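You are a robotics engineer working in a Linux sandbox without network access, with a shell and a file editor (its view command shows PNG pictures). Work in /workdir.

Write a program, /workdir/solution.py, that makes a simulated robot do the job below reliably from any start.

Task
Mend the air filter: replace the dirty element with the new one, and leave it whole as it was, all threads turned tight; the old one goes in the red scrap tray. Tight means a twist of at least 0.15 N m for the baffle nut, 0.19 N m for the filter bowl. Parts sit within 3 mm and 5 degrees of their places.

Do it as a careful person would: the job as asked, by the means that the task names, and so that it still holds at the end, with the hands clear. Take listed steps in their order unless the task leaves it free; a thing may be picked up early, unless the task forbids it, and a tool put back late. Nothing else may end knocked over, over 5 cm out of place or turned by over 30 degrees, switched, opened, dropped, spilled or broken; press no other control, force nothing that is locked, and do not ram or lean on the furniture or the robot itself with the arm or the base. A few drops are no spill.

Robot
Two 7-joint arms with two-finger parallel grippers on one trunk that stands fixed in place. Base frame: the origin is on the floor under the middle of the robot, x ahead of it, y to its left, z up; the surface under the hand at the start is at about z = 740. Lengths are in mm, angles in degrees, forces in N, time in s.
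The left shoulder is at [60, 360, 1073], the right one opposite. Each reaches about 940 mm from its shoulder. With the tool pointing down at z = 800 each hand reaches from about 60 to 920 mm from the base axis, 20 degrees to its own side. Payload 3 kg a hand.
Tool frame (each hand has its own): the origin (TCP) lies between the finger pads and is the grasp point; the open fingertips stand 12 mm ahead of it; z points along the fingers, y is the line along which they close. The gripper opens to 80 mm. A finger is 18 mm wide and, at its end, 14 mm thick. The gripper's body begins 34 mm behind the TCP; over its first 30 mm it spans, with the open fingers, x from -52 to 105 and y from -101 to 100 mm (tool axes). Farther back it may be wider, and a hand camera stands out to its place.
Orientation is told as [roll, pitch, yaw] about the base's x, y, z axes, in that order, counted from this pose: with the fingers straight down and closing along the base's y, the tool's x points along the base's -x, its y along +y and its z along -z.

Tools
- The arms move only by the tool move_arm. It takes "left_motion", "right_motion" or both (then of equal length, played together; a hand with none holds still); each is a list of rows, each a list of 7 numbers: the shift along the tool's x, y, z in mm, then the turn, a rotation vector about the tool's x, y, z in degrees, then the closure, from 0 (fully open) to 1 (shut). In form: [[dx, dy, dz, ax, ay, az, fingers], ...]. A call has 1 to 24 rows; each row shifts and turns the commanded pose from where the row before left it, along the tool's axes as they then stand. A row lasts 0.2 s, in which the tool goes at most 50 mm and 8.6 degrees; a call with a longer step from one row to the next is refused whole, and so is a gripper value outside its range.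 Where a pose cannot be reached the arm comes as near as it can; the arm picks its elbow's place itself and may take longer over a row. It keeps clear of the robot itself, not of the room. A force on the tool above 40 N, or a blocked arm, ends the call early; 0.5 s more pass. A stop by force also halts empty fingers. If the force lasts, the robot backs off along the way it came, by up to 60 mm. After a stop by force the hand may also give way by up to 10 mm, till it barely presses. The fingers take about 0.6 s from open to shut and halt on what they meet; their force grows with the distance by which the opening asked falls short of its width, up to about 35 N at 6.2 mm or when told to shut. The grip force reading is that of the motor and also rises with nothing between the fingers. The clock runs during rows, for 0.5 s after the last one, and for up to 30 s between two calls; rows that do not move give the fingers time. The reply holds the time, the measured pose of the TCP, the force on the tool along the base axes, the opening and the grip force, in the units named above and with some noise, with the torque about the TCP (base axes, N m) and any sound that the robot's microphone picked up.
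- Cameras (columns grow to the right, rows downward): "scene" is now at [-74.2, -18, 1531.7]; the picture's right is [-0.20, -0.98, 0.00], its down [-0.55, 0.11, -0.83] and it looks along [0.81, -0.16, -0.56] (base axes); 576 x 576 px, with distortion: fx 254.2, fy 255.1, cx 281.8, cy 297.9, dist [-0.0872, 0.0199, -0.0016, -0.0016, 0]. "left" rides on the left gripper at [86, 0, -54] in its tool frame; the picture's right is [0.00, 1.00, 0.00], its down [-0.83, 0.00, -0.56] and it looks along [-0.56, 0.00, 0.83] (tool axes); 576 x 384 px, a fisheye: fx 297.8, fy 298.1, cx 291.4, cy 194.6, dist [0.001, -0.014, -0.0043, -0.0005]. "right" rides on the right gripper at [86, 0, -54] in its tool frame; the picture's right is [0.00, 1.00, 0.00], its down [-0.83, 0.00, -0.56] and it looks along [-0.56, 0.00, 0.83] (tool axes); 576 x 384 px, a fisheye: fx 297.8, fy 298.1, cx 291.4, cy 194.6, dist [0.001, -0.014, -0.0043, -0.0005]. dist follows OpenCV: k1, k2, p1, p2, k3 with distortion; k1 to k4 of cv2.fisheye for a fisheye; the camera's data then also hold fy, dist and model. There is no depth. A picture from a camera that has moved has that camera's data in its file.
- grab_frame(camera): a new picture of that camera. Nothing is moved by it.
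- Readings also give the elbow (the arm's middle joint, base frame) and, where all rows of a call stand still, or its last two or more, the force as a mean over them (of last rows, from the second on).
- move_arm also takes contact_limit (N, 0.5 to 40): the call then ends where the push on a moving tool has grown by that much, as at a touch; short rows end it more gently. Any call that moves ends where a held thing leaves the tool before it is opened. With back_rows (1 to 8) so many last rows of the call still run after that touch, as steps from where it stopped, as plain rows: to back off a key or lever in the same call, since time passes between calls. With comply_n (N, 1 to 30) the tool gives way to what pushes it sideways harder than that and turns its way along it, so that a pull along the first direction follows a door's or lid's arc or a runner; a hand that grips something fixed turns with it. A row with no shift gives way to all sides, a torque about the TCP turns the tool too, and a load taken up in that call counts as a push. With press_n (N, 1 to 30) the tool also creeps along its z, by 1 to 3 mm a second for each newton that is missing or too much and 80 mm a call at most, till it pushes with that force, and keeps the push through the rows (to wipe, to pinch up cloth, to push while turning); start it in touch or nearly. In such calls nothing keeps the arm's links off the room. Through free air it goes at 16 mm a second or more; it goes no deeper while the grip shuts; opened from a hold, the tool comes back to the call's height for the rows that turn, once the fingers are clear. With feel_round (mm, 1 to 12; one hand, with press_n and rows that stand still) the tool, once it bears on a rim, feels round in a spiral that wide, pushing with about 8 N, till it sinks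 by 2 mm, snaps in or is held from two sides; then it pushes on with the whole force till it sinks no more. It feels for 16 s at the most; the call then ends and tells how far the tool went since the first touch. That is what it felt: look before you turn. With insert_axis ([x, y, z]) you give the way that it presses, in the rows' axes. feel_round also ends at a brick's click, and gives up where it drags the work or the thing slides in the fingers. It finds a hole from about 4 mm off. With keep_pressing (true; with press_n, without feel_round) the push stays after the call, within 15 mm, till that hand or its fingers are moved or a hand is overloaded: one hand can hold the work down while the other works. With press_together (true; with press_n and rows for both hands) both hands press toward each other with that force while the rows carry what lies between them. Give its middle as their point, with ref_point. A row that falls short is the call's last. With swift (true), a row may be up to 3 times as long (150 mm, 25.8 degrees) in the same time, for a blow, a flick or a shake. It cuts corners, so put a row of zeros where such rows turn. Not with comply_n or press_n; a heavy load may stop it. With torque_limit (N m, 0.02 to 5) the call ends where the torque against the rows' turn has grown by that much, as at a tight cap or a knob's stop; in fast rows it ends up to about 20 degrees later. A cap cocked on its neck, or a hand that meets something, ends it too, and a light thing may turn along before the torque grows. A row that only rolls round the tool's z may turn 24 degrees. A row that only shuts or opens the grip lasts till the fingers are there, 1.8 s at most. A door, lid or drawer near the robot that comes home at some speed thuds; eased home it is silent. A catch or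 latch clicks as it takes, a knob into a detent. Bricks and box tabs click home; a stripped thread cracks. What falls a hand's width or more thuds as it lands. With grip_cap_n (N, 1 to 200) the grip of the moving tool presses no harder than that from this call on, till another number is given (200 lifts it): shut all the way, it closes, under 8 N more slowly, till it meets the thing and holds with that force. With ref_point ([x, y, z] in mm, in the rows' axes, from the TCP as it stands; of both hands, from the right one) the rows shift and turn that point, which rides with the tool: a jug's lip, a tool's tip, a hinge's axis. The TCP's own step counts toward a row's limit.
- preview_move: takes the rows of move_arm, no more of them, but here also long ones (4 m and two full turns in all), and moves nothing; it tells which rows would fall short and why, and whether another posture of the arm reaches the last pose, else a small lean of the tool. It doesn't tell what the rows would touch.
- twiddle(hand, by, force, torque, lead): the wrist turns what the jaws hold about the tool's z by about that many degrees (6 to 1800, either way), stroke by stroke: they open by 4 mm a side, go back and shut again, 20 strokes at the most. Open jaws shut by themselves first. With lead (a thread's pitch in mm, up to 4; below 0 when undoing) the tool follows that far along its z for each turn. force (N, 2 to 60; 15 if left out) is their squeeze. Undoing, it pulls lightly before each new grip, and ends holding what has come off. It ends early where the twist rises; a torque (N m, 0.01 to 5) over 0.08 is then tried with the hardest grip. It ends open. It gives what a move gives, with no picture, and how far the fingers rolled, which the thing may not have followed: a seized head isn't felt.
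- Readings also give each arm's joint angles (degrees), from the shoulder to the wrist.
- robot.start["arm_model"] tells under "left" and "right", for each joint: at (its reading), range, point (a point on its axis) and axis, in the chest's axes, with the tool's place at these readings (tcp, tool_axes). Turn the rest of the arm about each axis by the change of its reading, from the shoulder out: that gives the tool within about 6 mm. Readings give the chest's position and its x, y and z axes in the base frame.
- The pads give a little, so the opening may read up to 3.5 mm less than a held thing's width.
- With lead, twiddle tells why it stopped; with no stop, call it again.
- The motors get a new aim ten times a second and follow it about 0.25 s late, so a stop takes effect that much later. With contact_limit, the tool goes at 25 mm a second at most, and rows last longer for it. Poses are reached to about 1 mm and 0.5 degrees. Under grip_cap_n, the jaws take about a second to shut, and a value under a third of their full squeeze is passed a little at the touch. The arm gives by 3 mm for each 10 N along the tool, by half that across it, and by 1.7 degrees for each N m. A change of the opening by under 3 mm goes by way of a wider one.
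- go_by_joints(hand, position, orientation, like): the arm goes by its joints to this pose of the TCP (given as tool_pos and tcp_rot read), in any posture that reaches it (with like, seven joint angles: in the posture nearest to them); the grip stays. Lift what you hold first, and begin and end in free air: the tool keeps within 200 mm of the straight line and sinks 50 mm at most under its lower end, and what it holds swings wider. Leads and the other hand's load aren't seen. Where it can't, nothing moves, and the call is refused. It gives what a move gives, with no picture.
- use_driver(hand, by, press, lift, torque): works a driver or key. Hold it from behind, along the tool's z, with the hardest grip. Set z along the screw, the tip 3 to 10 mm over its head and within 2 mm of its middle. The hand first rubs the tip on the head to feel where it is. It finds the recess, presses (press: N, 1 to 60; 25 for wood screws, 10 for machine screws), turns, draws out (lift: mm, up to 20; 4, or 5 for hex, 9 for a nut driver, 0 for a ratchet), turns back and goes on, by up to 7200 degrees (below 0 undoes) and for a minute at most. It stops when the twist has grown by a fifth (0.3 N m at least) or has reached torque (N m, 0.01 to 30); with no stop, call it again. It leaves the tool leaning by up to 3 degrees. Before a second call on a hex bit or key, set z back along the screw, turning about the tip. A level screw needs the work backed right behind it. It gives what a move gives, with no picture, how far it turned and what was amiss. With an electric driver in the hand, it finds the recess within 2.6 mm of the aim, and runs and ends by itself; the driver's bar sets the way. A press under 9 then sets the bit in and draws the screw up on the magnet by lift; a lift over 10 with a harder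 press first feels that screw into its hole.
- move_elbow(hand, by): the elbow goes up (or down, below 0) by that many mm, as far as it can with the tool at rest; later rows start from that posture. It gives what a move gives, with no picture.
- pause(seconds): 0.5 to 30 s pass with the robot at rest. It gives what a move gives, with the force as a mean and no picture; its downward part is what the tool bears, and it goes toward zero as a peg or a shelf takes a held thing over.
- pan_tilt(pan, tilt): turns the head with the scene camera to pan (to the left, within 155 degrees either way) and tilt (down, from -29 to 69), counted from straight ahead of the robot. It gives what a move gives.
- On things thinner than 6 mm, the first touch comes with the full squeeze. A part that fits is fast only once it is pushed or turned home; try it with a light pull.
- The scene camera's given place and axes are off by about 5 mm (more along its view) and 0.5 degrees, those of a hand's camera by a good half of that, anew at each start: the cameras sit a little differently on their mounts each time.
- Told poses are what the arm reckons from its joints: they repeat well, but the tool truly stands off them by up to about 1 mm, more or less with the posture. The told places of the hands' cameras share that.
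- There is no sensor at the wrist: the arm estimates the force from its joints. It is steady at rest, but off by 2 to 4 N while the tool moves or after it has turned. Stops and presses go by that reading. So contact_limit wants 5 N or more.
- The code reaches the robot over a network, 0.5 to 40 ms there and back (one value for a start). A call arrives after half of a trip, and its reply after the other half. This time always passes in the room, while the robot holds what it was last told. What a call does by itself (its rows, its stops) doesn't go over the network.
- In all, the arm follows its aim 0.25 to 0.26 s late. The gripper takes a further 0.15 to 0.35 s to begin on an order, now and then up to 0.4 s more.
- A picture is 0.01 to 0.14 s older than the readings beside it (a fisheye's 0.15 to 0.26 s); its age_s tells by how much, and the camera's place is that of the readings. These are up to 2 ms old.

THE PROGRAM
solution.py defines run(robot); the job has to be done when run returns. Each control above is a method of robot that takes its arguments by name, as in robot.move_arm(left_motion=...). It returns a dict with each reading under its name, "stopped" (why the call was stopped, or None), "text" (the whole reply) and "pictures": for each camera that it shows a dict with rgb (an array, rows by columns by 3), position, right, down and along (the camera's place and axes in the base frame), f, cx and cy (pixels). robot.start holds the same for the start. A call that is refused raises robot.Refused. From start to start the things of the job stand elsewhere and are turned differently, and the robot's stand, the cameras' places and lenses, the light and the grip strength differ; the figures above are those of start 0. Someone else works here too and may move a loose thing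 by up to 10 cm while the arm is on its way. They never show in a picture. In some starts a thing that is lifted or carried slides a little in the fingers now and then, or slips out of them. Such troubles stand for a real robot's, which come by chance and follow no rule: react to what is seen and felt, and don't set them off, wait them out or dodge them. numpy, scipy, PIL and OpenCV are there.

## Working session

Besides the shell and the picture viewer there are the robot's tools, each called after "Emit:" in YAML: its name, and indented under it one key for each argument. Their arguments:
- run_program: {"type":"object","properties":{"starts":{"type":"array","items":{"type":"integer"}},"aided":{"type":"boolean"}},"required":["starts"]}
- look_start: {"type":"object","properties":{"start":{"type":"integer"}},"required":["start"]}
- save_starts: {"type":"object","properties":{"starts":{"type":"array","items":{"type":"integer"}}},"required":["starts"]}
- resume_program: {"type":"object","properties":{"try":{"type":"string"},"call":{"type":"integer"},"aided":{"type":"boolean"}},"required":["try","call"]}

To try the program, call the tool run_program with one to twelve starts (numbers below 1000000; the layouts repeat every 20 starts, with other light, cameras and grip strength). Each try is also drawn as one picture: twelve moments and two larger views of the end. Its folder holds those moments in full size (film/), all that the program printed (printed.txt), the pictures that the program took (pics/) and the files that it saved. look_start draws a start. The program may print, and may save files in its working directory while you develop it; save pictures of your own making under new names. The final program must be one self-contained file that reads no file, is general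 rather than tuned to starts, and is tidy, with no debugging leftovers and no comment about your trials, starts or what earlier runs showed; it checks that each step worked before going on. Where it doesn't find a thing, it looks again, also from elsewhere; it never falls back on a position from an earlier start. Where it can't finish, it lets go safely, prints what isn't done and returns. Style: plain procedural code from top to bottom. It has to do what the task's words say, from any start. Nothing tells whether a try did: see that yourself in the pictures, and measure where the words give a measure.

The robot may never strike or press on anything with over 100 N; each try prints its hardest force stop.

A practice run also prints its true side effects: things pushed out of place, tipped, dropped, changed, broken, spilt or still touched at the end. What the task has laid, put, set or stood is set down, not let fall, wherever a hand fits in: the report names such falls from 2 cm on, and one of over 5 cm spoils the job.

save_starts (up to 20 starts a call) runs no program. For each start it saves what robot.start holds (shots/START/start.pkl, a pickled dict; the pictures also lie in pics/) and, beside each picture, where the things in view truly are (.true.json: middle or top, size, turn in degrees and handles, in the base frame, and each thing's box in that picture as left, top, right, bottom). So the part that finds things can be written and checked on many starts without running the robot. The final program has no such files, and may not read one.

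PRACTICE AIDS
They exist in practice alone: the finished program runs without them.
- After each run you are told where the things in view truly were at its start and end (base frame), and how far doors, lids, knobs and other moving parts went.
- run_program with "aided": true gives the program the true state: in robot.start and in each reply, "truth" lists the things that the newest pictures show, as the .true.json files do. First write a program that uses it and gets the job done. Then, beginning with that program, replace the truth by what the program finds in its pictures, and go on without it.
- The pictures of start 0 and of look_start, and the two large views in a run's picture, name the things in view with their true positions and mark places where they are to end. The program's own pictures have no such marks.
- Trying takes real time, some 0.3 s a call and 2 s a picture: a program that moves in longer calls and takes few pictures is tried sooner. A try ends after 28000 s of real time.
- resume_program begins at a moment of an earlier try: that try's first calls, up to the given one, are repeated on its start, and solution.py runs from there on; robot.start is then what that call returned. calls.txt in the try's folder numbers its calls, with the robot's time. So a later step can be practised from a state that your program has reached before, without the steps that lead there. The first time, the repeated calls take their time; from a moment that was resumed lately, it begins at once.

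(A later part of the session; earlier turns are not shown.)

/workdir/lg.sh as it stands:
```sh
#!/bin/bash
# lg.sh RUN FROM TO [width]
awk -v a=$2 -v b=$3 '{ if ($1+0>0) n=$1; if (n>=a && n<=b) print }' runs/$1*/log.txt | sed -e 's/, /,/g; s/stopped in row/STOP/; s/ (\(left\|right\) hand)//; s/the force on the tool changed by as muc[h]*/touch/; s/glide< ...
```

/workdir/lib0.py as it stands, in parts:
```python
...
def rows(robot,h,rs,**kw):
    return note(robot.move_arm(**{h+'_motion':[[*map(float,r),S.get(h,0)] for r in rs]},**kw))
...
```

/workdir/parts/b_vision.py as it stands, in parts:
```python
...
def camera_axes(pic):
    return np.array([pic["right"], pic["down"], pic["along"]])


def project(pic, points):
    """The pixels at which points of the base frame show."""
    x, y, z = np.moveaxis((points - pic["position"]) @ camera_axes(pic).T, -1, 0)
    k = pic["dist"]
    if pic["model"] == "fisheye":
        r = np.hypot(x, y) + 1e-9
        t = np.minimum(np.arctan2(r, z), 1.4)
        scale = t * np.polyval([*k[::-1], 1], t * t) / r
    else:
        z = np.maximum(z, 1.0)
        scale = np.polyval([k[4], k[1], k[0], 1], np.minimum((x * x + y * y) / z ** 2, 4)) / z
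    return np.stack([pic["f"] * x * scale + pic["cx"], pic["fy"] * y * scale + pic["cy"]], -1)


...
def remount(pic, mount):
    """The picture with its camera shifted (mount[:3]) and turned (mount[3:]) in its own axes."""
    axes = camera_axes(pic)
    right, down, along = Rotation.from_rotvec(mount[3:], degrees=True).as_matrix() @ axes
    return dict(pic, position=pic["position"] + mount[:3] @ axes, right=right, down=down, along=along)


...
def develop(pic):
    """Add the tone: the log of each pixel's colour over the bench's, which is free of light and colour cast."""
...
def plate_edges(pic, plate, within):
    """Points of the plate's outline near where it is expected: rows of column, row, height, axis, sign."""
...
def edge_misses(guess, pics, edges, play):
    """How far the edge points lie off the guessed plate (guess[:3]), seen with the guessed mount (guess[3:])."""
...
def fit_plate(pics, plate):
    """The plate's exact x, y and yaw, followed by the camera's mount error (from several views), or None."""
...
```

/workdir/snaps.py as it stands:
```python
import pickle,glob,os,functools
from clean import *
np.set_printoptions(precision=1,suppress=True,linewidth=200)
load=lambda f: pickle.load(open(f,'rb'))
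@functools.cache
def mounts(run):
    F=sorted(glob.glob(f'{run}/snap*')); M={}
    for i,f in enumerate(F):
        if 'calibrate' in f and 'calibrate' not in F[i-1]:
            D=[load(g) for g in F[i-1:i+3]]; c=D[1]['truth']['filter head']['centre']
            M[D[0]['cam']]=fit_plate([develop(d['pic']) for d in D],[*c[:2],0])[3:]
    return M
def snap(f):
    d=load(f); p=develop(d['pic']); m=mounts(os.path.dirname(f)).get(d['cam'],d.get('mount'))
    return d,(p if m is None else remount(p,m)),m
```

```bash
cd /workdir; ./lg.sh 016 120 300 160| grep -v -E "travel|pic look<lfa|fing<regrip|calibrate" | cut -c1-165 | head -110
```

```text
120 182.5 r feel_down<set_down [623.4,-282.7,773.2] [0.4,0.1,0.2] F [0.0,0.0,-0.4] Tz -0.12 w 25.3 j7 14.3 ('dir',625,-282,763,-92,0) (655,-45,-94) ['STOP 5: to
121 183.4 r fing<let_go<set_down [623.4,-282.7,773.1] [0.4,0.1,0.2] F [0.8,-0.1,-0.9] Tz -0.1 w 52.4 j7 14.3 ('dir',625,-282,763,-92,0) (655,-45,-94) 
122 185.1 r let_go<set_down [624.1,-282.2,914.0] [-0.1,0.0,0.2] F [0.2,-1.3,-0.6] Tz 0.01 w 52.4 j7 11.1 ('dir',625,-282,763,-92,0) (655,-45,-94) 
124 pic look<put_in_tray [653.6 -47.   -4.1] [ 623.8 -282.6  745. ]
127 pic look<gob [653.6 -47.   -4.1] [619.5 136.5 745. ]
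128 191.6 r gob [620.4,136.6,825.8] [-0.1,-0.1,-0.3] F [0.4,-0.3,-1.1] Tz -0.12 w 56.4 j7 48.6 ('new',623,138,758,-90,0) (655,-45,-94) 
130 pic look<gob [653.6 -47.   -4.1] [619.5 136.5 745. ]
131 196.4 r gob [620.1,136.6,811.0] [0.3,-0.2,-0.3] F [0.0,-0.5,-0.7] Tz -0.05 w 56.4 j7 48.5 ('new',623,138,758,-90,0) (655,-45,-94) 
132 198.1 r feel_down<gob [620.8,136.6,782.3] [-0.2,0.0,-0.3] F [1.2,-0.2,-0.1] Tz 0.0 w 56.4 j7 48.6 ('new',623,138,758,-90,0) (655,-45,-94) 
133 199.6 r feel_down<gob [620.5,136.7,768.4] [-0.2,0.0,-0.3] F [-1.2,2.0,0.4] Tz -0.14 w 56.4 j7 48.6 ('new',623,138,758,-90,0) (655,-45,-94) 
134 201.2 r fing<gob [620.7,136.7,768.6] [0.3,0.3,-0.3] F [-1.1,1.0,0.7] Tz -0.22 w 25.5 j7 48.2 ('new',623,137,758,-90,0) (655,-45,-94) 
135 203.7 r lift [620.1,136.9,902.3] [-0.2,-0.1,-0.3] F [-0.5,1.7,0.0] Tz -0.08 w 25.5 j7 48.4 ('new',622,137,892,-90,1) (655,-45,-94) 
138 pic look<hover<pif [653.6 -47.   -4.1] [620.7 136.7 740. ]
139 208.8 r feel_down<seek_seat [654.2,-46.6,867.6] [-0.1,-0.2,0.4] F [0.0,-1.4,1.5] Tz 0.12 w 25.5 j7 34.4 ('new',657,-46,857,-89,1) (655,-45,-94) ['STOP 10: t
140 214.8 r seek_seat<pif [651.1,-47.9,867.5] [0.7,-1.0,0.1] F [0.3,-0.1,0.3] Tz -0.08 w 25.5 j7 34.5 ('new',654,-47,857,-90,1) (655,-45,-94) ['the right tool w
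141 215.9 r feel_down<seek_seat [651.2,-47.9,867.5] [0.6,-1.0,0.1] F [0.8,0.3,0.7] Tz 0.19 w 25.5 j7 34.5 ('new',654,-47,857,-90,1) (655,-45,-94) ['STOP 3: touc
142 222.4 r seek_seat<pif [652.3,-45.1,835.3] [-0.1,-0.6,0.1] F [0.4,-0.2,0.7] Tz 0.12 w 25.5 j7 35.4 ('new',654,-45,825,-90,0) (655,-45,-94) ['the right tool w
143 223.5 r feel_down<seek_seat [652.6,-45.0,835.3] [-0.1,-0.6,0.1] F [0.6,-1.3,-0.1] Tz -0.1 w 25.5 j7 35.3 ('new',655,-44,825,-90,0) (655,-45,-94) ['STOP 3: t
144 224.6 r fing<let_go<pif [652.6,-45.0,835.2] [-0.1,-0.6,0.1] F [-0.2,-0.7,-0.2] Tz -0.11 w 52.5 j7 35.3 ('new',655,-44,825,-90,0) (655,-45,-94) 
145 225.9 r let_go<pif [652.4,-45.6,914.4] [0.2,0.3,0.1] F [0.0,-0.2,-0.1] Tz -0.02 w 52.5 j7 33.3 ('new',655,-44,825,-90,0) (655,-45,-94) 
148 pic look<gob [653.5 -47.   -4.1] [494.9  53.2 740. ]
149 229.9 r gob [494.0,52.7,801.1] [0.1,-0.1,0.0] F [0.2,-0.4,-0.6] Tz -0.15 w 56.5 j7 53.5 ('baf',493,54,748,64,0) (655,-45,-94) 
151 pic look<gob [653.5 -47.   -4.1] [494.9  53.2 740. ]
152 232.4 r gob [491.5,51.6,792.3] [-0.4,-0.1,-0.1] F [-0.3,0.1,-0.1] Tz 0.14 w 56.5 j7 54.3 ('baf',493,54,748,64,0) (655,-45,-94) 
153 233.7 r feel_down<gob [489.9,53.0,771.8] [0.1,-0.1,0.0] F [1.5,-0.9,0.8] Tz -0.15 w 56.5 j7 54.6 ('baf',493,54,748,64,0) (655,-45,-94) 
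154 235.2 r feel_down<gob [491.6,52.4,758.1] [0.2,0.4,0.0] F [-2.2,1.4,-0.5] Tz 0.04 w 56.5 j7 54.3 ('baf',493,54,748,64,0) (655,-45,-94) 
155 236.3 r fing<gob [491.6,52.4,758.1] [0.2,0.4,0.0] F [-2.1,1.2,-0.3] Tz -0.03 w 25.2 j7 54.3 ('baf',493,53,748,63,0) (655,-45,-94) 
156 238.6 r lift [490.5,52.1,893.0] [-0.2,0.0,-0.1] F [-2.1,1.0,-1.2] Tz 0.0 w 25.2 j7 50.7 ('baf',492,52,883,63,0) (655,-45,-94) 
159 pic look<hover<pif [653.5 -47.   -4.1] [490.9  52.3 740. ]
160 244.0 r roll_to<screw_on<pif [653.4,-46.5,893.0] [-0.2,0.1,-141.3] F [-0.3,2.8,1.0] Tz -0.1 w 25.2 j7 -167.2 ('baf',652,-47,883,-78,0) (655,-45,-94) 
161 245.3 r feel_down<seek_seat [653.6,-47.6,874.1] [0.2,0.3,-140.8] F [-1.8,-0.3,-0.4] Tz 0.0 w 25.2 j7 -166.8 ('baf',653,-48,864,-77,0) (655,-45,-94) 
162 246.8 r feel_down<seek_seat [654.0,-47.3,869.2] [0.2,0.1,-140.8] F [0.7,0.7,0.9] Tz 0.1 w 25.2 j7 -166.8 ('baf',653,-48,859,-77,0) (655,-45,-94) ['STOP 5: t
163 250.1 r turn_part<screw_on<pif [653.4,-45.0,866.6] [0.1,0.0,-46.7] F [1.4,4.8,-4.2] Tz 0.14 w 25.3 j7 76.1 ('baf',655,-45,856,18,0) (655,-45,-94) 
164 251.4 r comes_free<screw_on<pif [652.5,-45.8,866.6] [-0.1,0.1,-46.7] F [-2.1,1.2,-0.6] Tz 0.06 w 25.2 j7 76.1 ('baf',654,-46,856,18,0) (654,-46,-93) ['STOP 
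166 255.6 r regrip<screw_on<pif [653.5,-46.7,867.4] [0.3,0.0,-145.2] F [-0.3,2.0,2.3] Tz -0.2 w 40.2 j7 -162.9 ('baf',654,-46,856,17,0) (654,-46,-93) 
168 260.0 r turn_part<screw_on<pif [653.5,-47.1,866.3] [0.2,-0.3,-52.0] F [-0.1,-0.3,0.6] Tz 0.05 w 25.2 j7 80.6 ('baf',654,-46,856,111,0) (654,-46,-93) 
170 264.2 r regrip<screw_on<pif [653.2,-47.8,866.0] [-0.1,-0.1,-146.2] F [0.6,0.8,1.1] Tz -0.07 w 40.2 j7 -162.3 ('baf',654,-46,856,111,0) (654,-46,-93) 
172 268.6 r turn_part<screw_on<pif [653.4,-47.0,864.7] [0.0,0.1,-53.0] F [-0.1,0.2,0.8] Tz -0.21 w 25.2 j7 81.0 ('baf',654,-46,855,-155,0) (654,-46,-93) 
174 273.0 r regrip<screw_on<pif [653.4,-47.4,864.5] [0.3,-0.1,-146.7] F [0.4,-0.4,1.1] Tz -0.19 w 40.2 j7 -161.8 ('baf',654,-46,855,-155,0) (654,-46,-93) 
176 277.4 r turn_part<screw_on<pif [653.4,-47.0,863.7] [-0.1,0.0,-53.2] F [-0.9,0.4,-1.6] Tz 0.02 w 25.3 j7 81.0 ('baf',654,-46,854,-62,0) (654,-46,-93) 
178 281.7 r regrip<screw_on<pif [653.5,-47.4,864.0] [0.0,-0.1,-147.0] F [0.4,0.5,1.9] Tz -0.04 w 40.4 j7 -161.3 ('baf',654,-46,854,-62,0) (654,-46,-93) 
180 286.1 r turn_part<screw_on<pif [653.3,-46.9,863.2] [0.0,-0.1,-53.5] F [-0.3,-0.4,0.3] Tz -0.07 w 25.3 j7 81.7 ('baf',654,-46,853,31,0) (654,-46,-93) 
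182 290.1 r regrip<screw_on<pif [654.2,-47.8,862.9] [0.1,-0.3,-146.5] F [1.5,0.7,2.2] Tz -0.09 w 40.4 j7 -162.1 ('baf',654,-46,853,31,0) (654,-46,-93) 
184 294.6 r turn_part<screw_on<pif [653.0,-46.2,861.9] [0.1,-0.1,-53.2] F [-2.1,1.6,-0.8] Tz 0.04 w 25.2 j7 81.2 ('baf',654,-46,853,124,0) (654,-46,-93) 
186 299.8 r regrip<screw_on<pif [654.6,-48.2,862.1] [0.1,-0.3,-146.4] F [1.4,1.2,1.8] Tz -0.12 w 40.2 j7 -162.3 ('baf',654,-46,853,124,0) (654,-46,-93) 
188 304.1 r turn_part<screw_on<pif [653.2,-46.5,861.1] [0.1,0.1,-53.2] F [-4.9,1.0,1.0] Tz -0.07 w 25.3 j7 80.1 ('baf',654,-46,852,-143,0) (654,-46,-93) 
190 308.7 r regrip<screw_on<pif [655.2,-48.7,861.9] [0.0,-0.7,-147.3] F [0.6,0.7,-0.5] Tz 0.01 w 40.4 j7 -162.9 ('baf',654,-46,852,-143,0) (654,-46,-93) 
192 313.1 r turn_part<screw_on<pif [653.3,-46.4,860.8] [-0.2,0.0,-53.5] F [-5.0,1.7,-0.4] Tz -0.05 w 25.2 j7 80.2 ('baf',654,-46,851,-49,0) (654,-46,-93) 
193 314.6 r fing<tighten<screw_on [653.3,-46.5,860.7] [-0.2,0.0,-53.5] F [0.5,-0.3,-1.2] Tz -0.12 w 40.2 j7 80.1 ('baf',654,-46,851,-49,0) (654,-46,-93) 
194 317.4 r roll_to<tighten<screw_on [655.4,-48.4,860.7] [0.5,-0.3,-178.2] F [0.9,2.3,1.4] Tz -0.09 w 40.2 j7 -134.4 ('baf',654,-46,851,-49,0) (654,-46,-93) 
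195 318.2 r tighten<screw_on [653.5,-47.1,861.3] [-0.3,-0.2,-178.4] F [1.1,1.2,1.2] Tz -0.28 w 40.2 j7 -134.3 ('baf',654,-46,851,-49,0) (654,-46,-93) 
196 319.3 r slow_twist<tighten<screw_on [653.7,-47.3,860.9] [-0.4,-0.2,171.4] F [1.2,0.5,0.6] Tz -0.21 w 40.2 j7 -125.0 ('baf',654,-46,851,-49,0) (654,-46,-93) 
197 320.4 r slow_twist<tighten<screw_on [653.7,-47.2,861.1] [-0.4,-0.3,161.3] F [0.5,1.1,1.1] Tz -0.08 w 40.2 j7 -115.8 ('baf',654,-46,851,-49,0) (654,-46,-93) 
198 321.5 r slow_twist<tighten<screw_on [653.7,-47.4,861.0] [-0.3,-0.3,151.6] F [0.5,0.7,1.6] Tz -0.18 w 40.2 j7 -106.9 ('baf',654,-46,851,-49,0) (654,-46,-93) 
199 322.6 r slow_twist<tighten<screw_on [653.4,-47.6,861.5] [-0.4,-0.4,141.3] F [0.5,1.6,1.4] Tz -0.32 w 40.2 j7 -97.7 ('baf',654,-46,851,-49,0) (654,-46,-93) 
200 323.7 r slow_twist<tighten<screw_on [653.5,-47.4,861.2] [0.1,-0.2,131.3] F [0.5,1.1,1.2] Tz -0.19 w 40.2 j7 -88.4 ('baf',654,-46,851,-49,0) (654,-46,-93) 
201 324.8 r fing<tighten<screw_on [653.7,-47.2,861.2] [0.0,-0.2,131.4] F [2.1,1.8,1.2] Tz 0.02 w 25.2 j7 -88.5 ('baf',654,-46,851,-49,0) (654,-46,-93) 
202 325.9 r slow_twist<tighten<screw_on [653.6,-47.3,861.1] [0.0,-0.2,121.5] F [0.5,0.8,1.3] Tz -0.09 w 25.2 j7 -79.5 ('baf',654,-46,851,-59,0) (654,-46,-93) 
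203 327.0 r slow_twist<tighten<screw_on [653.5,-47.4,861.1] [0.0,-0.1,111.5] F [1.1,1.3,2.0] Tz -0.33 w 25.2 j7 -70.4 ('baf',654,-46,851,-69,0) (654,-46,-93) 
204 328.1 r slow_twist<tighten<screw_on [653.3,-47.4,861.1] [0.1,-0.1,101.4] F [1.2,1.8,1.0] Tz -0.1 w 25.2 j7 -61.2 ('baf',654,-46,851,-79,0) (654,-46,-93) 
205 329.2 r slow_twist<tighten<screw_on [653.2,-47.4,861.0] [0.1,-0.1,91.5] F [0.0,0.1,0.5] Tz -0.2 w 25.2 j7 -52.2 ('baf',654,-46,851,-89,0) (654,-46,-93) 
206 330.3 r slow_twist<tighten<screw_on [653.1,-47.4,861.0] [0.0,-0.1,81.7] F [0.7,0.2,1.6] Tz -0.06 w 25.2 j7 -43.3 ('baf',654,-46,851,-99,0) (654,-46,-93) 
207 331.4 r slow_twist<tighten<screw_on [652.9,-47.4,861.0] [-0.1,0.0,71.5] F [0.9,1.1,0.5] Tz -0.24 w 25.2 j7 -34.0 ('baf',654,-46,851,-109,0) (654,-46,-93) 
208 332.5 r slow_twist<tighten<screw_on [652.9,-47.4,860.8] [-0.1,0.0,61.8] F [0.1,0.6,0.7] Tz 0.07 w 25.2 j7 -25.1 ('baf',654,-46,851,-119,0) (654,-46,-93) 
209 333.6 r slow_twist<tighten<screw_on [652.8,-47.4,860.8] [0.1,-0.3,51.5] F [-3.4,0.8,0.9] Tz -0.11 w 25.2 j7 -16.0 ('baf',654,-46,851,-129,0) (654,-46,-93) 
210 334.7 r slow_twist<tighten<screw_on [652.7,-47.3,860.8] [0.1,-0.1,41.6] F [-3.6,-0.9,0.0] Tz -0.13 w 25.2 j7 -7.0 ('baf',654,-46,851,-139,0) (654,-46,-93) 
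211 335.8 r slow_twist<tighten<screw_on [652.7,-47.1,860.8] [0.0,0.0,31.7] F [-2.8,0.8,-0.2] Tz -0.3 w 25.2 j7 2.1 ('baf',654,-46,851,-149,0) (654,-46,-93) 
212 336.9 r slow_twist<tighten<screw_on [652.6,-47.0,860.7] [0.1,-0.1,21.7] F [-3.6,-0.8,-0.2] Tz 0.1 w 25.2 j7 11.1 ('baf',654,-46,851,-158,0) (654,-46,-93) 
213 338.0 r slow_twist<tighten<screw_on [652.7,-46.9,860.7] [0.2,0.0,11.9] F [-3.5,-0.4,0.5] Tz 0.02 w 25.2 j7 19.9 ('baf',654,-46,851,-168,0) (654,-46,-93) 
214 339.1 r slow_twist<tighten<screw_on [653.1,-47.0,860.9] [0.2,0.0,2.1] F [1.2,2.6,-0.1] Tz 0.23 w 25.3 j7 28.8 ('baf',654,-46,851,-169,0) (654,-46,-93) 
215 340.2 r fing<let_go<pif [653.5,-47.7,860.9] [0.2,0.0,1.6] F [0.3,-1.0,-0.1] Tz -0.01 w 52.4 j7 29.2 ('baf',654,-46,851,-169,0) (654,-46,-93) 
216 341.4 r let_go<pif [653.8,-47.8,914.9] [0.2,0.0,1.6] F [0.2,-0.7,-0.2] Tz -0.19 w 52.4 j7 28.7 ('baf',654,-46,851,-169,0) (654,-46,-93) 
219 pic look<gob [653.6 -47.2  -4.1] [ 511.8 -101.9  740. ]
220 344.8 r gob [512.6,-101.6,878.8] [-0.1,0.2,0.2] F [0.3,-0.7,-0.5] Tz -0.07 w 78.3 j7 32.0 ('fil',510,-102,786,94,0) (654,-46,-93) 
222 pic look<gob [653.6 -47.2  -4.1] [ 511.8 -101.9  740. ]
223 346.8 r gob [507.2,-104.2,867.4] [0.1,-0.3,0.1] F [0.9,0.4,0.5] Tz -0.07 w 78.3 j7 32.5 ('fil',510,-102,786,94,0) (654,-46,-93) 
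224 349.3 r feel_down<gob [507.7,-103.4,819.9] [0.2,-0.3,0.1] F [-0.9,-0.3,-0.7] Tz 0.05 w 78.3 j7 33.7 ('fil',510,-102,786,94,0) (654,-46,-93) 
225 351.0 r feel_down<gob [508.1,-103.5,804.0] [-0.1,0.1,0.1] F [-0.4,-0.4,0.6] Tz 0.15 w 78.3 j7 34.1 ('fil',510,-102,786,94,0) (654,-46,-93) 
226 352.6 r fing<gob [508.1,-103.5,804.0] [0.0,0.1,0.1] F [0.1,-0.1,0.5] Tz 0.03 w 47.4 j7 34.1 ('fil',510,-103,787,94,0) (654,-46,-93) 
227 355.1 r lift [508.2,-103.4,939.0] [0.0,0.1,0.1] F [0.2,-0.5,-0.1] Tz 0.05 w 47.4 j7 30.6 ('fil',510,-103,922,94,0) (654,-46,-93) 
230 pic look<hover<pif [653.6 -47.2  -4.1] [ 507.8 -103.7  740. ]
231 360.4 r roll_to<screw_on<pif [654.6,-47.6,938.7] [0.1,-0.2,-145.0] F [0.6,1.4,0.1] Tz -0.11 w 47.4 j7 -169.3 ('fil',654,-48,921,-51,0) (654,-46,-93) 
232 363.9 r feel_down<seek_seat [652.0,-47.0,866.1] [0.0,-0.3,-144.7] F [-1.4,-0.5,0.2] Tz 0.16 w 47.4 j7 -167.1 ('fil',651,-47,849,-51,0) (654,-46,-93) 
233 365.0 r feel_down<seek_seat [652.2,-47.9,864.9] [0.1,-0.3,-144.7] F [1.0,0.5,0.2] Tz -0.13 w 47.4 j7 -167.1 ('fil',651,-48,848,-51,0) (654,-46,-93) ['STOP 3
234 367.9 r turn_part<screw_on<pif [651.9,-47.7,864.3] [0.0,-0.1,-14.4] F [0.8,-1.1,-0.9] Tz -0.14 w 47.4 j7 42.1 ('fil',653,-48,847,80,0) (654,-46,-93) 
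235 369.2 r comes_free<screw_on<pif [651.5,-47.9,870.2] [0.0,-0.1,-14.9] F [-0.5,0.5,-0.9] Tz -0.1 w 47.4 j7 42.5 ('fil',653,-48,853,79,0) (654,-46,-93) 
236 370.8 r lift [651.6,-47.5,938.0] [0.0,0.4,-14.9] F [-0.1,0.3,-1.3] Tz -0.11 w 47.4 j7 42.3 ('fil',653,-47,921,79,0) (654,-46,-93) 
238 373.2 r set_down<put_on_bench [512.3,-108.5,849.7] [0.0,-0.2,0.0] F [-0.9,0.0,-0.2] Tz -0.02 w 47.4 j7 30.1 ('fil',514,-108,832,94,0) (654,-46,-93) 
239 375.3 r feel_down<set_down [512.5,-108.1,813.0] [0.0,-0.2,0.0] F [-0.2,0.9,-0.4] Tz -0.08 w 47.4 j7 30.5 ('fil',514,-108,795,94,0) (654,-46,-93) 
240 377.0 r feel_down<set_down [512.8,-108.1,803.8] [0.0,-0.2,0.0] F [0.3,-0.2,0.7] Tz 0.15 w 47.4 j7 30.6 ('fil',514,-108,787,94,0) (654,-46,-93) ['STOP 6: tou
241 378.1 r fing<let_go<set_down [512.7,-108.1,803.8] [0.0,-0.2,0.0] F [0.5,0.1,0.3] Tz 0.09 w 74.4 j7 30.6 ('fil',514,-108,786,94,0) (654,-46,-93) 
242 379.6 r let_go<set_down [512.8,-108.5,914.6] [0.1,0.3,0.0] F [0.1,-0.2,0.1] Tz 0.14 w 74.4 j7 29.3 ('fil',514,-108,786,94,0) (654,-46,-93) 
245 pic look<gob [652.2 -48.2  -3.2] [ 512.2 -108.2  740. ]
   MOVED filter bowl [514.0,-108.0,786.0] [490.0,-150.0,786.0]
246 383.2 r gob [511.7,-107.5,877.7] [0.0,-0.2,0.0] F [-0.6,0.0,0.7] Tz 0.1 w 78.5 j7 30.3 ('fil',490,-150,786,94,0) (654,-46,-93) 
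   MOVED filter bowl [490.0,-150.0,786.0] [473.0,-178.0,786.0]
248 pic look<gob [652.2 -48.2  -3.2] [ 512.2 -108.2  740. ]
249 385.9 r fing<let_go [511.9,-108.1,878.6] [0.0,-0.3,0.0] F [0.8,-0.5,0.5] Tz 0.08 w 74.4 j7 30.3 ('fil',473,-178,786,94,0) (654,-46,-93) 
250 386.8 r let_go [511.8,-107.8,914.5] [0.1,0.2,0.0] F [-0.8,-0.1,-0.7] Tz -0.09 w 74.4 j7 29.5 ('fil',473,-178,786,94,0) (654,-46,-93) 
259 pic look<gob [652.2 -48.2  -3.2] [ 472.  -180.4  740. ]
260 394.9 r gob [471.6,-181.3,878.1] [0.0,0.0,0.0] F [0.7,-0.9,0.3] Tz 0.11 w 78.5 j7 23.7 ('fil',473,-178,786,94,0) (654,-46,-93) 
262 pic look<gob [652.2 -48.2  -3.2] [ 472.  -180.4  740. ]
263 396.8 r gob [471.4,-179.7,867.8] [0.0,0.0,0.0] F [0.3,0.1,1.0] Tz 0.39 w 78.5 j7 24.0 ('fil',473,-178,786,94,0) (654,-46,-93) 
264 399.3 r feel_down<gob [471.5,-179.6,819.4] [0.0,0.0,0.0] F [0.0,-0.1,-1.4] Tz -0.21 w 78.5 j7 24.7 ('fil',473,-178,786,94,0) (654,-46,-93) 
265 401.0 r feel_down<gob [471.6,-180.3,803.2] [0.0,0.0,0.0] F [-0.1,-0.8,0.1] Tz 0.04 w 78.5 j7 24.8 ('fil',473,-178,786,94,0) (654,-46,-93) 
266 402.6 r fing<gob [471.6,-180.4,803.2] [-0.1,0.0,0.0] F [-0.8,-0.5,0.6] Tz -0.03 w 47.4 j7 24.9 ('fil',473,-180,787,94,0) (654,-46,-93) 
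267 405.1 r lift [472.4,-179.9,939.6] [0.0,0.0,0.0] F [0.2,0.5,0.4] Tz 0.02 w 47.4 j7 23.4 ('fil',474,-180,923,94,0) (654,-46,-93) 
270 pic look<hover<pif [652.2 -48.2  -3.2] [ 471.6 -180.1  740. ]
271 410.5 r roll_to<screw_on<pif [652.5,-47.5,937.8] [-0.1,-0.4,-146.8] F [0.4,1.6,0.6] Tz -0.17 w 47.4 j7 -170.8 ('fil',651,-48,921,-53,0) (654,-46,-93) 
272 414.0 r feel_down<seek_seat [651.5,-47.8,867.2] [-0.1,0.2,-146.4] F [-1.3,0.4,-0.1] Tz 0.12 w 47.4 j7 -168.7 ('fil',651,-48,851,-52,0) (654,-46,-93) 
```

```bash
cd /workdir && ./lg.sh 016 272 470 175| grep -E "seek_seat.*STOP|turn_part|comes_free|MOVED|held thing|hover<pif" ; ./lg.sh 016 28 112 175| awk '{k=$NF; if ($2=="pic" || k!=p) print; if ($2!="pic") p=k}' | cut -c1-170; cat t8.py; python t8.py runs/016_start20
```

```text
273 415.3 r feel_down<seek_seat [652.2,-47.6,863.9] [-0.2,0.2,-146.4] F [-0.2,-0.3,0.5] Tz 0.2 w 47.4 j7 -168.6 ('fil',652,-48,847,-52,0) (654,-46,-93) ['STOP 4: touch']
274 418.3 r turn_part<screw_on<pif [652.5,-47.7,863.6] [-0.2,-0.1,-16.1] F [-0.3,-2.9,-1.4] Tz -0.18 w 47.4 j7 41.0 ('fil',654,-48,847,78,0) (654,-46,-93) 
275 419.6 r comes_free<screw_on<pif [652.4,-47.9,868.1] [0.0,-0.1,-16.4] F [0.8,1.5,-0.4] Tz 0.23 w 47.4 j7 41.2 ('fil',654,-48,852,78,0) (654,-46,-93) 
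296 pic look<hover<pif [652.2 -48.3  -3.2] [ 512.6 -109.2  740. ]
299 453.1 r feel_down<seek_seat [652.6,-49.0,865.3] [0.2,0.0,-149.4] F [-0.8,0.1,-0.1] Tz 0.26 w 47.4 j7 -170.0 ('fil',652,-49,848,-55,0) (654,-46,-93) ['STOP 3: touch']
300 456.0 r turn_part<screw_on<pif [653.7,-49.4,865.6] [-0.3,0.0,-19.5] F [-1.1,-2.9,-0.3] Tz 0.05 w 47.4 j7 39.6 ('fil',655,-50,848,75,1) (654,-46,-93) 
301 457.3 r comes_free<screw_on<pif [652.9,-48.9,869.6] [-0.2,0.1,-19.6] F [0.6,0.8,-0.8] Tz 0.05 w 47.4 j7 39.8 ('fil',654,-49,852,75,1) (654,-46,-93) 
322 pic look<hover<pif [652.3 -48.1  -3.1] [ 512.4 -109.8  740. ]
325 491.2 r feel_down<seek_seat [651.5,-47.7,863.9] [0.0,0.2,-152.2] F [0.3,1.0,0.0] Tz 0.01 w 47.2 j7 -171.0 ('fil',650,-48,847,-57,1) (654,-46,-93) ['STOP 5: touch']
326 494.1 r turn_part<screw_on<pif [651.3,-46.7,862.1] [0.0,-0.2,-22.5] F [0.9,1.2,-2.5] Tz -0.06 w 47.4 j7 38.4 ('fil',653,-47,846,73,0) (654,-46,-93) 
327 495.4 r comes_free<screw_on<pif [650.7,-48.3,868.7] [-0.3,-0.1,-22.2] F [-0.1,0.8,0.1] Tz -0.17 w 47.4 j7 38.4 ('fil',653,-49,852,73,0) (654,-46,-93) 
348 pic look<hover<pif [652.1 -48.2  -3.2] [ 512.  -109.1  740. ]
351 529.1 r feel_down<seek_seat [652.1,-48.3,864.5] [0.0,0.2,-156.3] F [-1.8,0.6,0.8] Tz 0.15 w 47.2 j7 -171.8 ('fil',652,-48,847,-61,0) (654,-46,-93) ['STOP 3: touch']
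352 532.0 r turn_part<screw_on<pif [652.1,-47.0,863.0] [0.2,0.1,-25.8] F [0.4,1.9,-3.8] Tz -0.06 w 47.2 j7 38.1 ('fil',653,-47,846,70,0) (654,-46,-93) 
353 533.3 r comes_free<screw_on<pif [652.6,-48.4,869.3] [-0.1,0.0,-26.0] F [-0.9,0.2,-0.2] Tz 0.17 w 47.2 j7 37.8 ('fil',654,-49,852,69,0) (654,-46,-93) 
374 pic look<hover<pif [652.1 -48.1  -3.1] [ 512.5 -110.6  740. ]
377 569.8 r feel_down<seek_seat [653.0,-48.1,865.2] [0.1,0.2,-159.6] F [-0.2,1.6,1.3] Tz 0.05 w 47.2 j7 -171.8 ('fil',652,-48,847,-64,0) (654,-46,-93) ['STOP 3: touch']
378 572.7 r turn_part<screw_on<pif [652.3,-46.8,864.0] [0.0,-0.2,-28.7] F [-1.6,0.8,-1.8] Tz -0.16 w 47.2 j7 36.7 ('fil',653,-47,846,67,0) (654,-46,-93) 
379 574.2 r comes_free<screw_on<pif [653.1,-48.3,869.9] [-0.2,0.2,-29.6] F [0.6,0.2,0.2] Tz 0.1 w 47.2 j7 37.8 ('fil',654,-48,852,66,0) (654,-46,-93) 
400 pic look<hover<pif [652.3 -48.1  -3.1] [ 512.1 -110.3  740. ]
403 608.5 r feel_down<seek_seat [652.3,-48.1,865.1] [0.0,-0.2,-162.8] F [-0.1,-0.1,0.8] Tz 0.23 w 47.2 j7 -172.2 ('fil',652,-48,848,-66,0) (654,-46,-93) ['STOP 3: touch']
404 611.4 r turn_part<screw_on<pif [652.2,-47.3,863.3] [0.2,-0.2,-33.1] F [-0.7,1.6,-4.0] Tz 0.27 w 47.2 j7 37.8 ('fil',653,-47,846,64,1) (654,-46,-93) 
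405 612.7 r comes_free<screw_on<pif [652.7,-48.7,870.7] [-0.2,-0.2,-32.7] F [0.3,0.6,-0.6] Tz -0.08 w 47.2 j7 37.9 ('fil',653,-49,853,64,1) (654,-46,-93) 
426 pic look<hover<pif [652.3 -48.4  -3.1] [ 512.5 -109.1  740. ]
429 647.3 r feel_down<seek_seat [653.1,-48.4,864.7] [-0.1,-0.1,-165.1] F [1.6,0.8,0.6] Tz -0.03 w 47.2 j7 -172.7 ('fil',652,-48,848,-68,0) (654,-46,-93) ['STOP 3: touch']
430 651.0 r turn_part<screw_on<pif [652.7,-47.3,862.9] [0.2,0.2,-34.5] F [0.0,-1.1,-2.8] Tz -0.04 w 47.2 j7 37.0 ('fil',654,-47,846,63,1) (654,-46,-93) 
431 652.4 r comes_free<screw_on<pif [652.8,-47.7,868.1] [0.1,0.0,-35.1] F [-0.7,1.1,1.3] Tz 0.05 w 47.2 j7 37.8 ('fil',654,-48,851,62,0) (654,-46,-93) 
452 pic look<hover<pif [652.5 -48.1  -3.1] [ 512.3 -108.3  740. ]
455 686.4 r feel_down<seek_seat [652.7,-48.4,865.3] [0.3,-0.1,-167.2] F [-0.1,-0.2,-0.9] Tz -0.04 w 47.2 j7 -171.9 ('fil',652,-48,847,-70,0) (654,-46,-93) ['STOP 4: touch']
456 689.3 r turn_part<screw_on<pif [652.4,-47.2,864.9] [0.2,0.1,-36.8] F [-0.5,0.5,-3.1] Tz -0.12 w 47.2 j7 38.2 ('fil',654,-48,847,61,0) (654,-46,-93) 
457 690.6 r comes_free<screw_on<pif [652.4,-48.1,870.0] [0.0,0.1,-37.2] F [0.3,-0.7,-0.8] Tz 0.14 w 47.2 j7 38.8 ('fil',654,-49,852,60,0) (654,-46,-93) 
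28 pic look<calibrate [652. -46.   0.] [652. -46. 792.]
29 31.8 r roll_to<travel<hover [652.1,-45.3,930.4] [0.2,-0.3,-0.4] F [-0.8,0.2,-0.6] Tz 0.07 w 80.0 j7 31.1 ('fil',653,-40,839,-90,0) (653,-40,-90) 
32 pic look<hover<gif [651.4 -41.9  -0. ] [652. -46. 792.]
41 49.5 r fing<regrip<unscrew [653.1,-41.8,856.8] [0.0,0.2,-46.0] F [6.2,5.3,0.0] Tz 0.05 w 47.4 j7 73.0 ('fil',652,-40,840,160,0) (652,-40,-90) 
   MOVED baffle nut [652.0,-40.0,851.0] [656.0,-44.0,851.0]
   MOVED dirty element [652.0,-40.0,825.0] [656.0,-44.0,825.0]
   MOVED filter head [652.0,-40.0,795.0] [656.0,-44.0,796.0]
46 61.0 r turn_part<unscrew<gif [654.2,-41.0,859.6] [0.4,-0.4,105.4] F [6.0,10.3,1.3] Tz 0.11 w 47.2 j7 -64.7 ('fil',656,-44,842,-160,0) (656,-44,-94) 
47 62.7 r unscrew<gif [652.7,-46.5,860.3] [0.3,0.0,-154.2] F [-0.6,-1.4,2.0] Tz 0.04 w 47.2 j7 -155.6 ('fil',657,-44,843,-60,0) (656,-45,-94) 
54 74.3 r feel_down<set_down [512.6,-101.7,804.3] [-0.1,-0.1,-0.6] F [-0.6,-1.4,0.0] Tz 0.0 w 47.2 j7 39.0 ('fil',509,-101,787,94,1) (656,-45,-94) ['STOP 5: touch']
55 75.2 r fing<let_go<set_down [512.6,-101.7,804.3] [-0.1,-0.1,-0.6] F [-0.8,-0.9,-1.2] Tz -0.09 w 74.2 j7 39.0 ('fil',510,-102,786,94,0) (656,-45,-94) 
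59 pic look<hover<gif [651.8 -41.9   0.1] [652. -46. 843.]
62 pic look<hover<gif [655.  -46.9  -4.4] [652. -46. 843.]
70 94.2 r fing<regrip<unscrew [655.4,-46.0,861.8] [-0.1,0.0,-42.0] F [3.3,3.8,-0.2] Tz -0.25 w 25.2 j7 73.5 ('baf',655,-45,852,179,0) (655,-45,-94) 
103 162.2 r feel_down<set_down [495.5,53.7,759.2] [0.2,-0.2,-0.7] F [0.5,0.9,-0.8] Tz 0.06 w 25.2 j7 56.3 ('baf',494,54,748,64,0) (655,-45,-94) ['STOP 5: touch']
104 163.3 r fing<let_go<set_down [495.5,53.7,759.1] [0.3,0.3,-0.7] F [-0.1,2.2,-0.7] Tz 0.11 w 52.2 j7 55.7 ('baf',493,54,748,64,0) (655,-45,-94) 
108 pic look<hover<gif [654.9 -46.8  -4.4] [652. -46. 807.]
import sys,pickle,glob,time
from clean import *
load=lambda f: pickle.load(open(f,'rb'))
np.set_printoptions(precision=2,suppress=True,linewidth=200)
sets=[]
for run in ['011_start1','011_start2','011_start3']:
    D=[load(f) for f in sorted(glob.glob(f'runs/{run}/*plate.pkl'))]
    D+=[d for d in map(load,glob.glob(f'runs/{run}/*survey.pkl')) if d['cam']==D[0]['cam']]; sets.append(D)
for run in sys.argv[1:]:
    F=sorted(glob.glob(f'runs/{run}/snap*'))
    for i,f in enumerate(F):
        if 'calibrate' in f and 'calibrate' not in F[i-1]: sets.append([load(g) for g in F[i-1:i+3]])
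for D in sets:
    P=[develop(d['pic']) for d in D]; c=D[0]['truth']['filter head']['centre']
    x=fit_plate(P,[*c[:2],0]); E=[plate_edges(remount(p,x[3:]),x[:3],4) for p in P]
    play=np.array([4,4,5,.4,.4,.4])
    def f(y,bias):
        EE=[np.c_[e[:,:2],e[:,2]+np.where(e[:,2]>745,y[9],0),e[:,3:]] for e in E]
        r=edge_misses(y[:9],P,EE,play); r[6:]-=y[10]*bias; return np.r_[r,y[10]*0.01]
    print(x-[*c[:2],0,0,0,0,0,0,0])
    for bias in (0,1):
        r=least_squares(f,np.r_[x,0,0],args=(bias,),loss='soft_l1',f_scale=.3); print('    ',r.x[3:],round(r.cost,2))
[ 0.28  0.02 -0.06 -0.01  1.22  3.57  0.31  0.04  0.13]
     [ 0.29 -0.25  5.23  0.4   0.1   0.17 -1.97  0.  ] 12.11
     [ 0.66 -0.12  5.45  0.42  0.19  0.16 -1.08 -0.26] 12.01
[-0.45  0.26  0.05  0.35 -1.6  -2.01 -0.2  -0.15  0.05]
     [ 0.61 -2.72 -0.52 -0.16 -0.1   0.11 -1.73  0.  ] 15.22
     [ 0.57 -2.74 -0.54 -0.16 -0.11  0.11 -1.82  0.03] 15.22
[-0.01  0.11 -0.01  2.68  0.66  0.37 -0.01 -0.37 -0.33]
     [ 3.09 -1.73  2.26  0.23 -0.27 -0.34 -2.34  0.  ] 15.43
     [ 4.   -1.37  2.91  0.3  -0.06 -0.36 -0.12 -0.67] 14.87
```

```bash
cd /workdir && cat > t11.py <<'E'
# t11.py RUN : calibration views rectified, with edges
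import sys
from snaps import *
from PIL import Image
np.set_printoptions(precision=2)
F=sorted(glob.glob(f'runs/{sys.argv[1]}*/snap*')); rows=[]
for i,f in enumerate(F):
    if 'calibrate' in f and 'calibrate' not in F[i-1]:
        D=[load(g) for g in F[i-1:i+3]]; P=[develop(d['pic']) for d in D]; c=D[1]['truth']['filter head']['centre']
        x=fit_plate(P,[*c[:2],0]); print(D[0]['cam'],x,c)
        E=[plate_edges(remount(p,x[3:]),x[:3],4) for p in P]; row=[]
        for p,e in zip(P,E):
            q=remount(p,x[3:]); r=edge_misses(x,[p],[e],np.ones(6))[6:]
            print('  age',p.get('age_s'),[(a,s,int(m.sum()),round(float(r[m].mean()),2),round(float(r[m].std()),2)) for a in (0,1) for s in (-1,1) if (m:=(e[:,3]==a)&(e[:,4]==s)).any()])
            uv=project(q,np.r_[x[:2],750]); k=200/(105*p['f']/np.linalg.norm(np.r_[x[:2],750]-q['position']))
            A=np.array([[k,0,200-k*uv[0]],[0,k,200-k*uv[1]]]); im=cv2.warpAffine(p['rgb'],A,(400,400),flags=cv2.INTER_CUBIC)
            for pt in e: cv2.circle(im,tuple(int(round(a)) for a in A@[*pt[:2],1]),1,(255,0,0) if pt[2]>745 else (255,255,0),-1)
            row.append(im)
        rows.append(np.hstack(row))
Image.fromarray(np.vstack(rows)).save('pics/cal.png')
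E
python t11.py 015; python t11.py 016
```

```text
right [652.11 -39.57   0.17  -0.37  -1.04  -4.72   0.06  -0.03  -0.02] [653.0, -40.0, 795.0]
  age 0.201 [(0, -1, 32, -0.19, 0.14), (0, 1, 26, -0.13, 0.86), (1, -1, 24, 0.01, 0.21), (1, 1, 24, -0.01, 0.18)]
  age 0.191 [(0, -1, 32, -0.04, 0.23), (0, 1, 17, -0.12, 0.24), (1, -1, 24, 0.03, 0.09), (1, 1, 24, -0.03, 0.13)]
  age 0.203 [(0, -1, 32, 0.16, 0.13), (0, 1, 32, 0.1, 0.14), (1, 1, 13, 0.26, 0.19)]
  age 0.214 [(0, -1, 17, -0.22, 0.18), (0, 1, 21, -0.02, 0.14), (1, -1, 8, 0.19, 0.2), (1, 1, 24, 0.01, 0.1)]
right [651.37 -41.89  -0.01   1.69  -2.17  -1.75   0.39  -0.01   0.01] [653.0, -40.0, 795.0]
  age 0.218 [(0, -1, 32, -0.04, 0.13), (0, 1, 24, 0.26, 1.15), (1, -1, 24, 0.0, 0.19), (1, 1, 24, 0.01, 0.2)]
  age 0.209 [(0, -1, 32, -0.2, 0.17), (0, 1, 19, -0.16, 0.47), (1, -1, 24, 0.03, 0.12), (1, 1, 24, -0.06, 0.11)]
  age 0.209 [(0, -1, 32, 0.16, 0.14), (0, 1, 32, 0.07, 0.13), (1, -1, 5, 4.0, 0.0), (1, 1, 12, 0.3, 0.22)]
  age 0.216 [(0, -1, 17, -0.23, 0.12), (0, 1, 15, -0.08, 0.12), (1, -1, 7, 0.15, 0.12), (1, 1, 24, 0.11, 0.12)]
```

View /workdir/pics/cal.png

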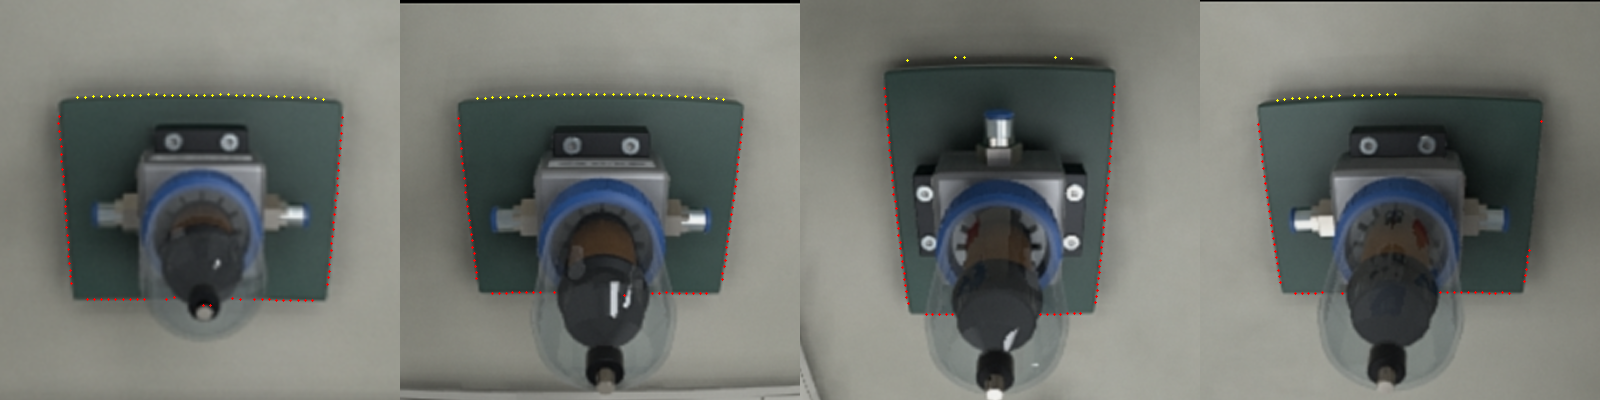

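```bash
cd /workdir && cat > t12.py <<'E'
# joint fit: mount + tool tilt (world) + world offset, all views of plate (until it moved) and new element / tray at their true places
import sys
from snaps import *
np.set_printoptions(precision=2)
def tilt(p,w):
    R=Rotation.from_rotvec([w[0],w[1],0],degrees=True).as_matrix()
    A=camera_axes(p)
    # TCP from camera: camera at [86,0,-54] in tool frame
    T=np.array([[0,1,0],[-.83,0,-.56],[-.56,0,.83]]).T@A   # rows: tool x,y,z
    tcp=p['position']-86*T[0]+54*T[2]
    r,d,a=A@R.T
    return dict(p,position=tcp+R@(p['position']-tcp),right=r,down=d,along=a)
for run in sys.argv[1:]:
    F=sorted(glob.glob(f'runs/{run}*/snap*'))
    i=[k for k,f in enumerate(F) if 'calibrate' in f][0]
    for sel in (F[i-1:i+3],F[:i+4]):
        D=[load(g) for g in sel]; cam=load(F[i])['cam']; D=[d for d in D if d['cam']==cam]
        P=[develop(d['pic']) for d in D]; c=load(F[i])['truth']['filter head']['centre']
        x=fit_plate(P,[*c[:2],0]); E=[plate_edges(remount(p,x[3:]),x[:3],4) for p in P]
        E=[e[np.abs(edge_misses(x,[p],[e],np.ones(6))[6:])<2] for p,e in zip(P,E)]
        play=np.array([4,4,5,.4,.4,.4])*5
        for w in (1e3,0.1):
            r=least_squares(lambda y:np.r_[edge_misses(y[:9],[tilt(p,y[9:]) for p in P],E,play),y[9:]*w],np.r_[x,0,0],loss='soft_l1',f_scale=.3)
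            print(run,cam,len(P),r.x[:2]-c[:2],r.x[3:9],r.x[9:],round(r.cost,1))
E
python t12.py 012 014 015 016; ./lg.sh 016 15 31
```

```text
012 right 4 [-0.02  0.18] [ 0.56 -1.51 -2.13  0.53  0.33 -0.05] [-0.  0.] 4.6
012 right 4 [-0.42  0.14] [ 0.46 -2.02 -2.22  0.64  0.3  -0.02] [-0.01  0.12] 4.5
012 right 13 [0.02 0.05] [ 0.72 -0.87 -1.29  0.35  0.33  0.1 ] [-0.  0.] 52.0
012 right 13 [-1.48 -0.07] [ 0.56 -2.89 -1.77  0.79  0.3   0.08] [-0.04  0.44] 50.6
014 right 4 [-0.06  0.25] [ 0.14 -0.46 -2.    0.33  0.17  0.22] [0. 0.] 7.3
014 right 4 [-0.64  0.28] [ 0.21 -1.17 -2.13  0.49  0.19  0.2 ] [0.01 0.17] 7.2
014 right 7 [-0.05  0.2 ] [ 1.26 -0.68 -2.05  0.37  0.43  0.16] [-0.  0.] 17.0
014 right 7 [-0.55  0.06] [ 1.06 -1.33 -2.19  0.51  0.39  0.13] [-0.04  0.15] 16.8
015 right 4 [-0.87  0.43] [-0.48 -1.17 -4.74  0.09 -0.05 -0.02] [-0.  0.] 6.7
015 right 4 [-0.99 -0.46] [-1.55 -1.38 -4.79  0.14 -0.27 -0.09] [-0.25  0.04] 6.2
015 right 7 [-0.86  0.36] [ 0.52 -1.5  -4.74  0.15  0.15  0.05] [-0.  0.] 13.3
015 right 7 [-1.02 -0.8 ] [-0.93 -1.75 -4.81  0.21 -0.12 -0.14] [-0.33  0.06] 12.6
016 right 4 [-1.6  -1.86] [ 1.92 -2.34 -1.83  0.43  0.08 -0.13] [-0. -0.] 6.0
016 right 4 [-1.31 -2.28] [ 1.34 -1.99 -1.76  0.35 -0.05 -0.13] [-0.12 -0.09] 5.9
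016 right 7 [-1.57 -1.88] [ 2.14 -3.08 -2.04  0.57  0.08  0.07] [-0. -0.] 14.1
016 right 7 [-1.32 -2.55] [ 1.32 -2.77 -1.99  0.5  -0.08 -0.04] [-0.19 -0.07] 13.8
15 19.4 r travel<lfa [652.1,-45.7,1029.4] [-0.3,-0.3,-0.1] F [-2.1,-0.6,0.3] Tz 0.12 w 80.0 j7 30.6 ('fil',653,-40,839,-90,0) (653,-40,-90) 
17 pic look<lfa<calibrate [652. -46.   0.] [652. -46. 792.]
18 22.3 r travel<calibrate [652.7,-45.2,930.5] [0.0,0.0,0.0] F [-1.1,0.1,-0.5] Tz 0.11 w 80.0 j7 31.0 ('fil',653,-40,839,-90,0) (653,-40,-90) 
20 pic look<calibrate [652. -46.   0.] [652. -46. 792.]
21 24.8 r roll_to<travel<calibrate [653.2,-45.0,930.4] [0.0,-0.1,90.3] F [0.9,1.2,0.0] Tz 0.07 w 80.0 j7 -53.5 ('fil',653,-40,839,-90,0) (653,-40,-90) 
22 25.5 r travel<calibrate [651.7,-45.5,930.5] [0.0,-0.2,89.7] F [-0.7,0.8,1.0] Tz 0.04 w 80.0 j7 -52.9 ('fil',653,-40,839,-90,0) (653,-40,-90) 
24 pic look<calibrate [652. -46.   0.] [652. -46. 792.]
25 27.8 r roll_to<travel<calibrate [651.3,-46.6,929.8] [0.1,-0.3,-179.5] F [-0.1,1.2,0.9] Tz 0.01 w 80.0 j7 -137.3 ('fil',653,-40,839,-90,0) (653,-40,-90) 
26 28.5 r travel<calibrate [652.5,-45.6,930.0] [-0.4,0.2,179.6] F [-0.1,1.9,1.3] Tz 0.05 w 80.0 j7 -136.4 ('fil',653,-40,839,-90,0) (653,-40,-90) 
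28 pic look<calibrate [652. -46.   0.] [652. -46. 792.]
29 31.8 r roll_to<travel<hover [652.1,-45.3,930.4] [0.2,-0.3,-0.4] F [-0.8,0.2,-0.6] Tz 0.07 w 80.0 j7 31.1 ('fil',653,-40,839,-90,0) (653,-40,-90) 
30 32.5 r travel<hover [652.0,-41.3,915.9] [-0.2,0.2,0.5] F [-1.1,-0.2,0.3] Tz 0.14 w 80.0 j7 30.7 ('fil',653,-40,839,-90,0) (653,-40,-90) 
```

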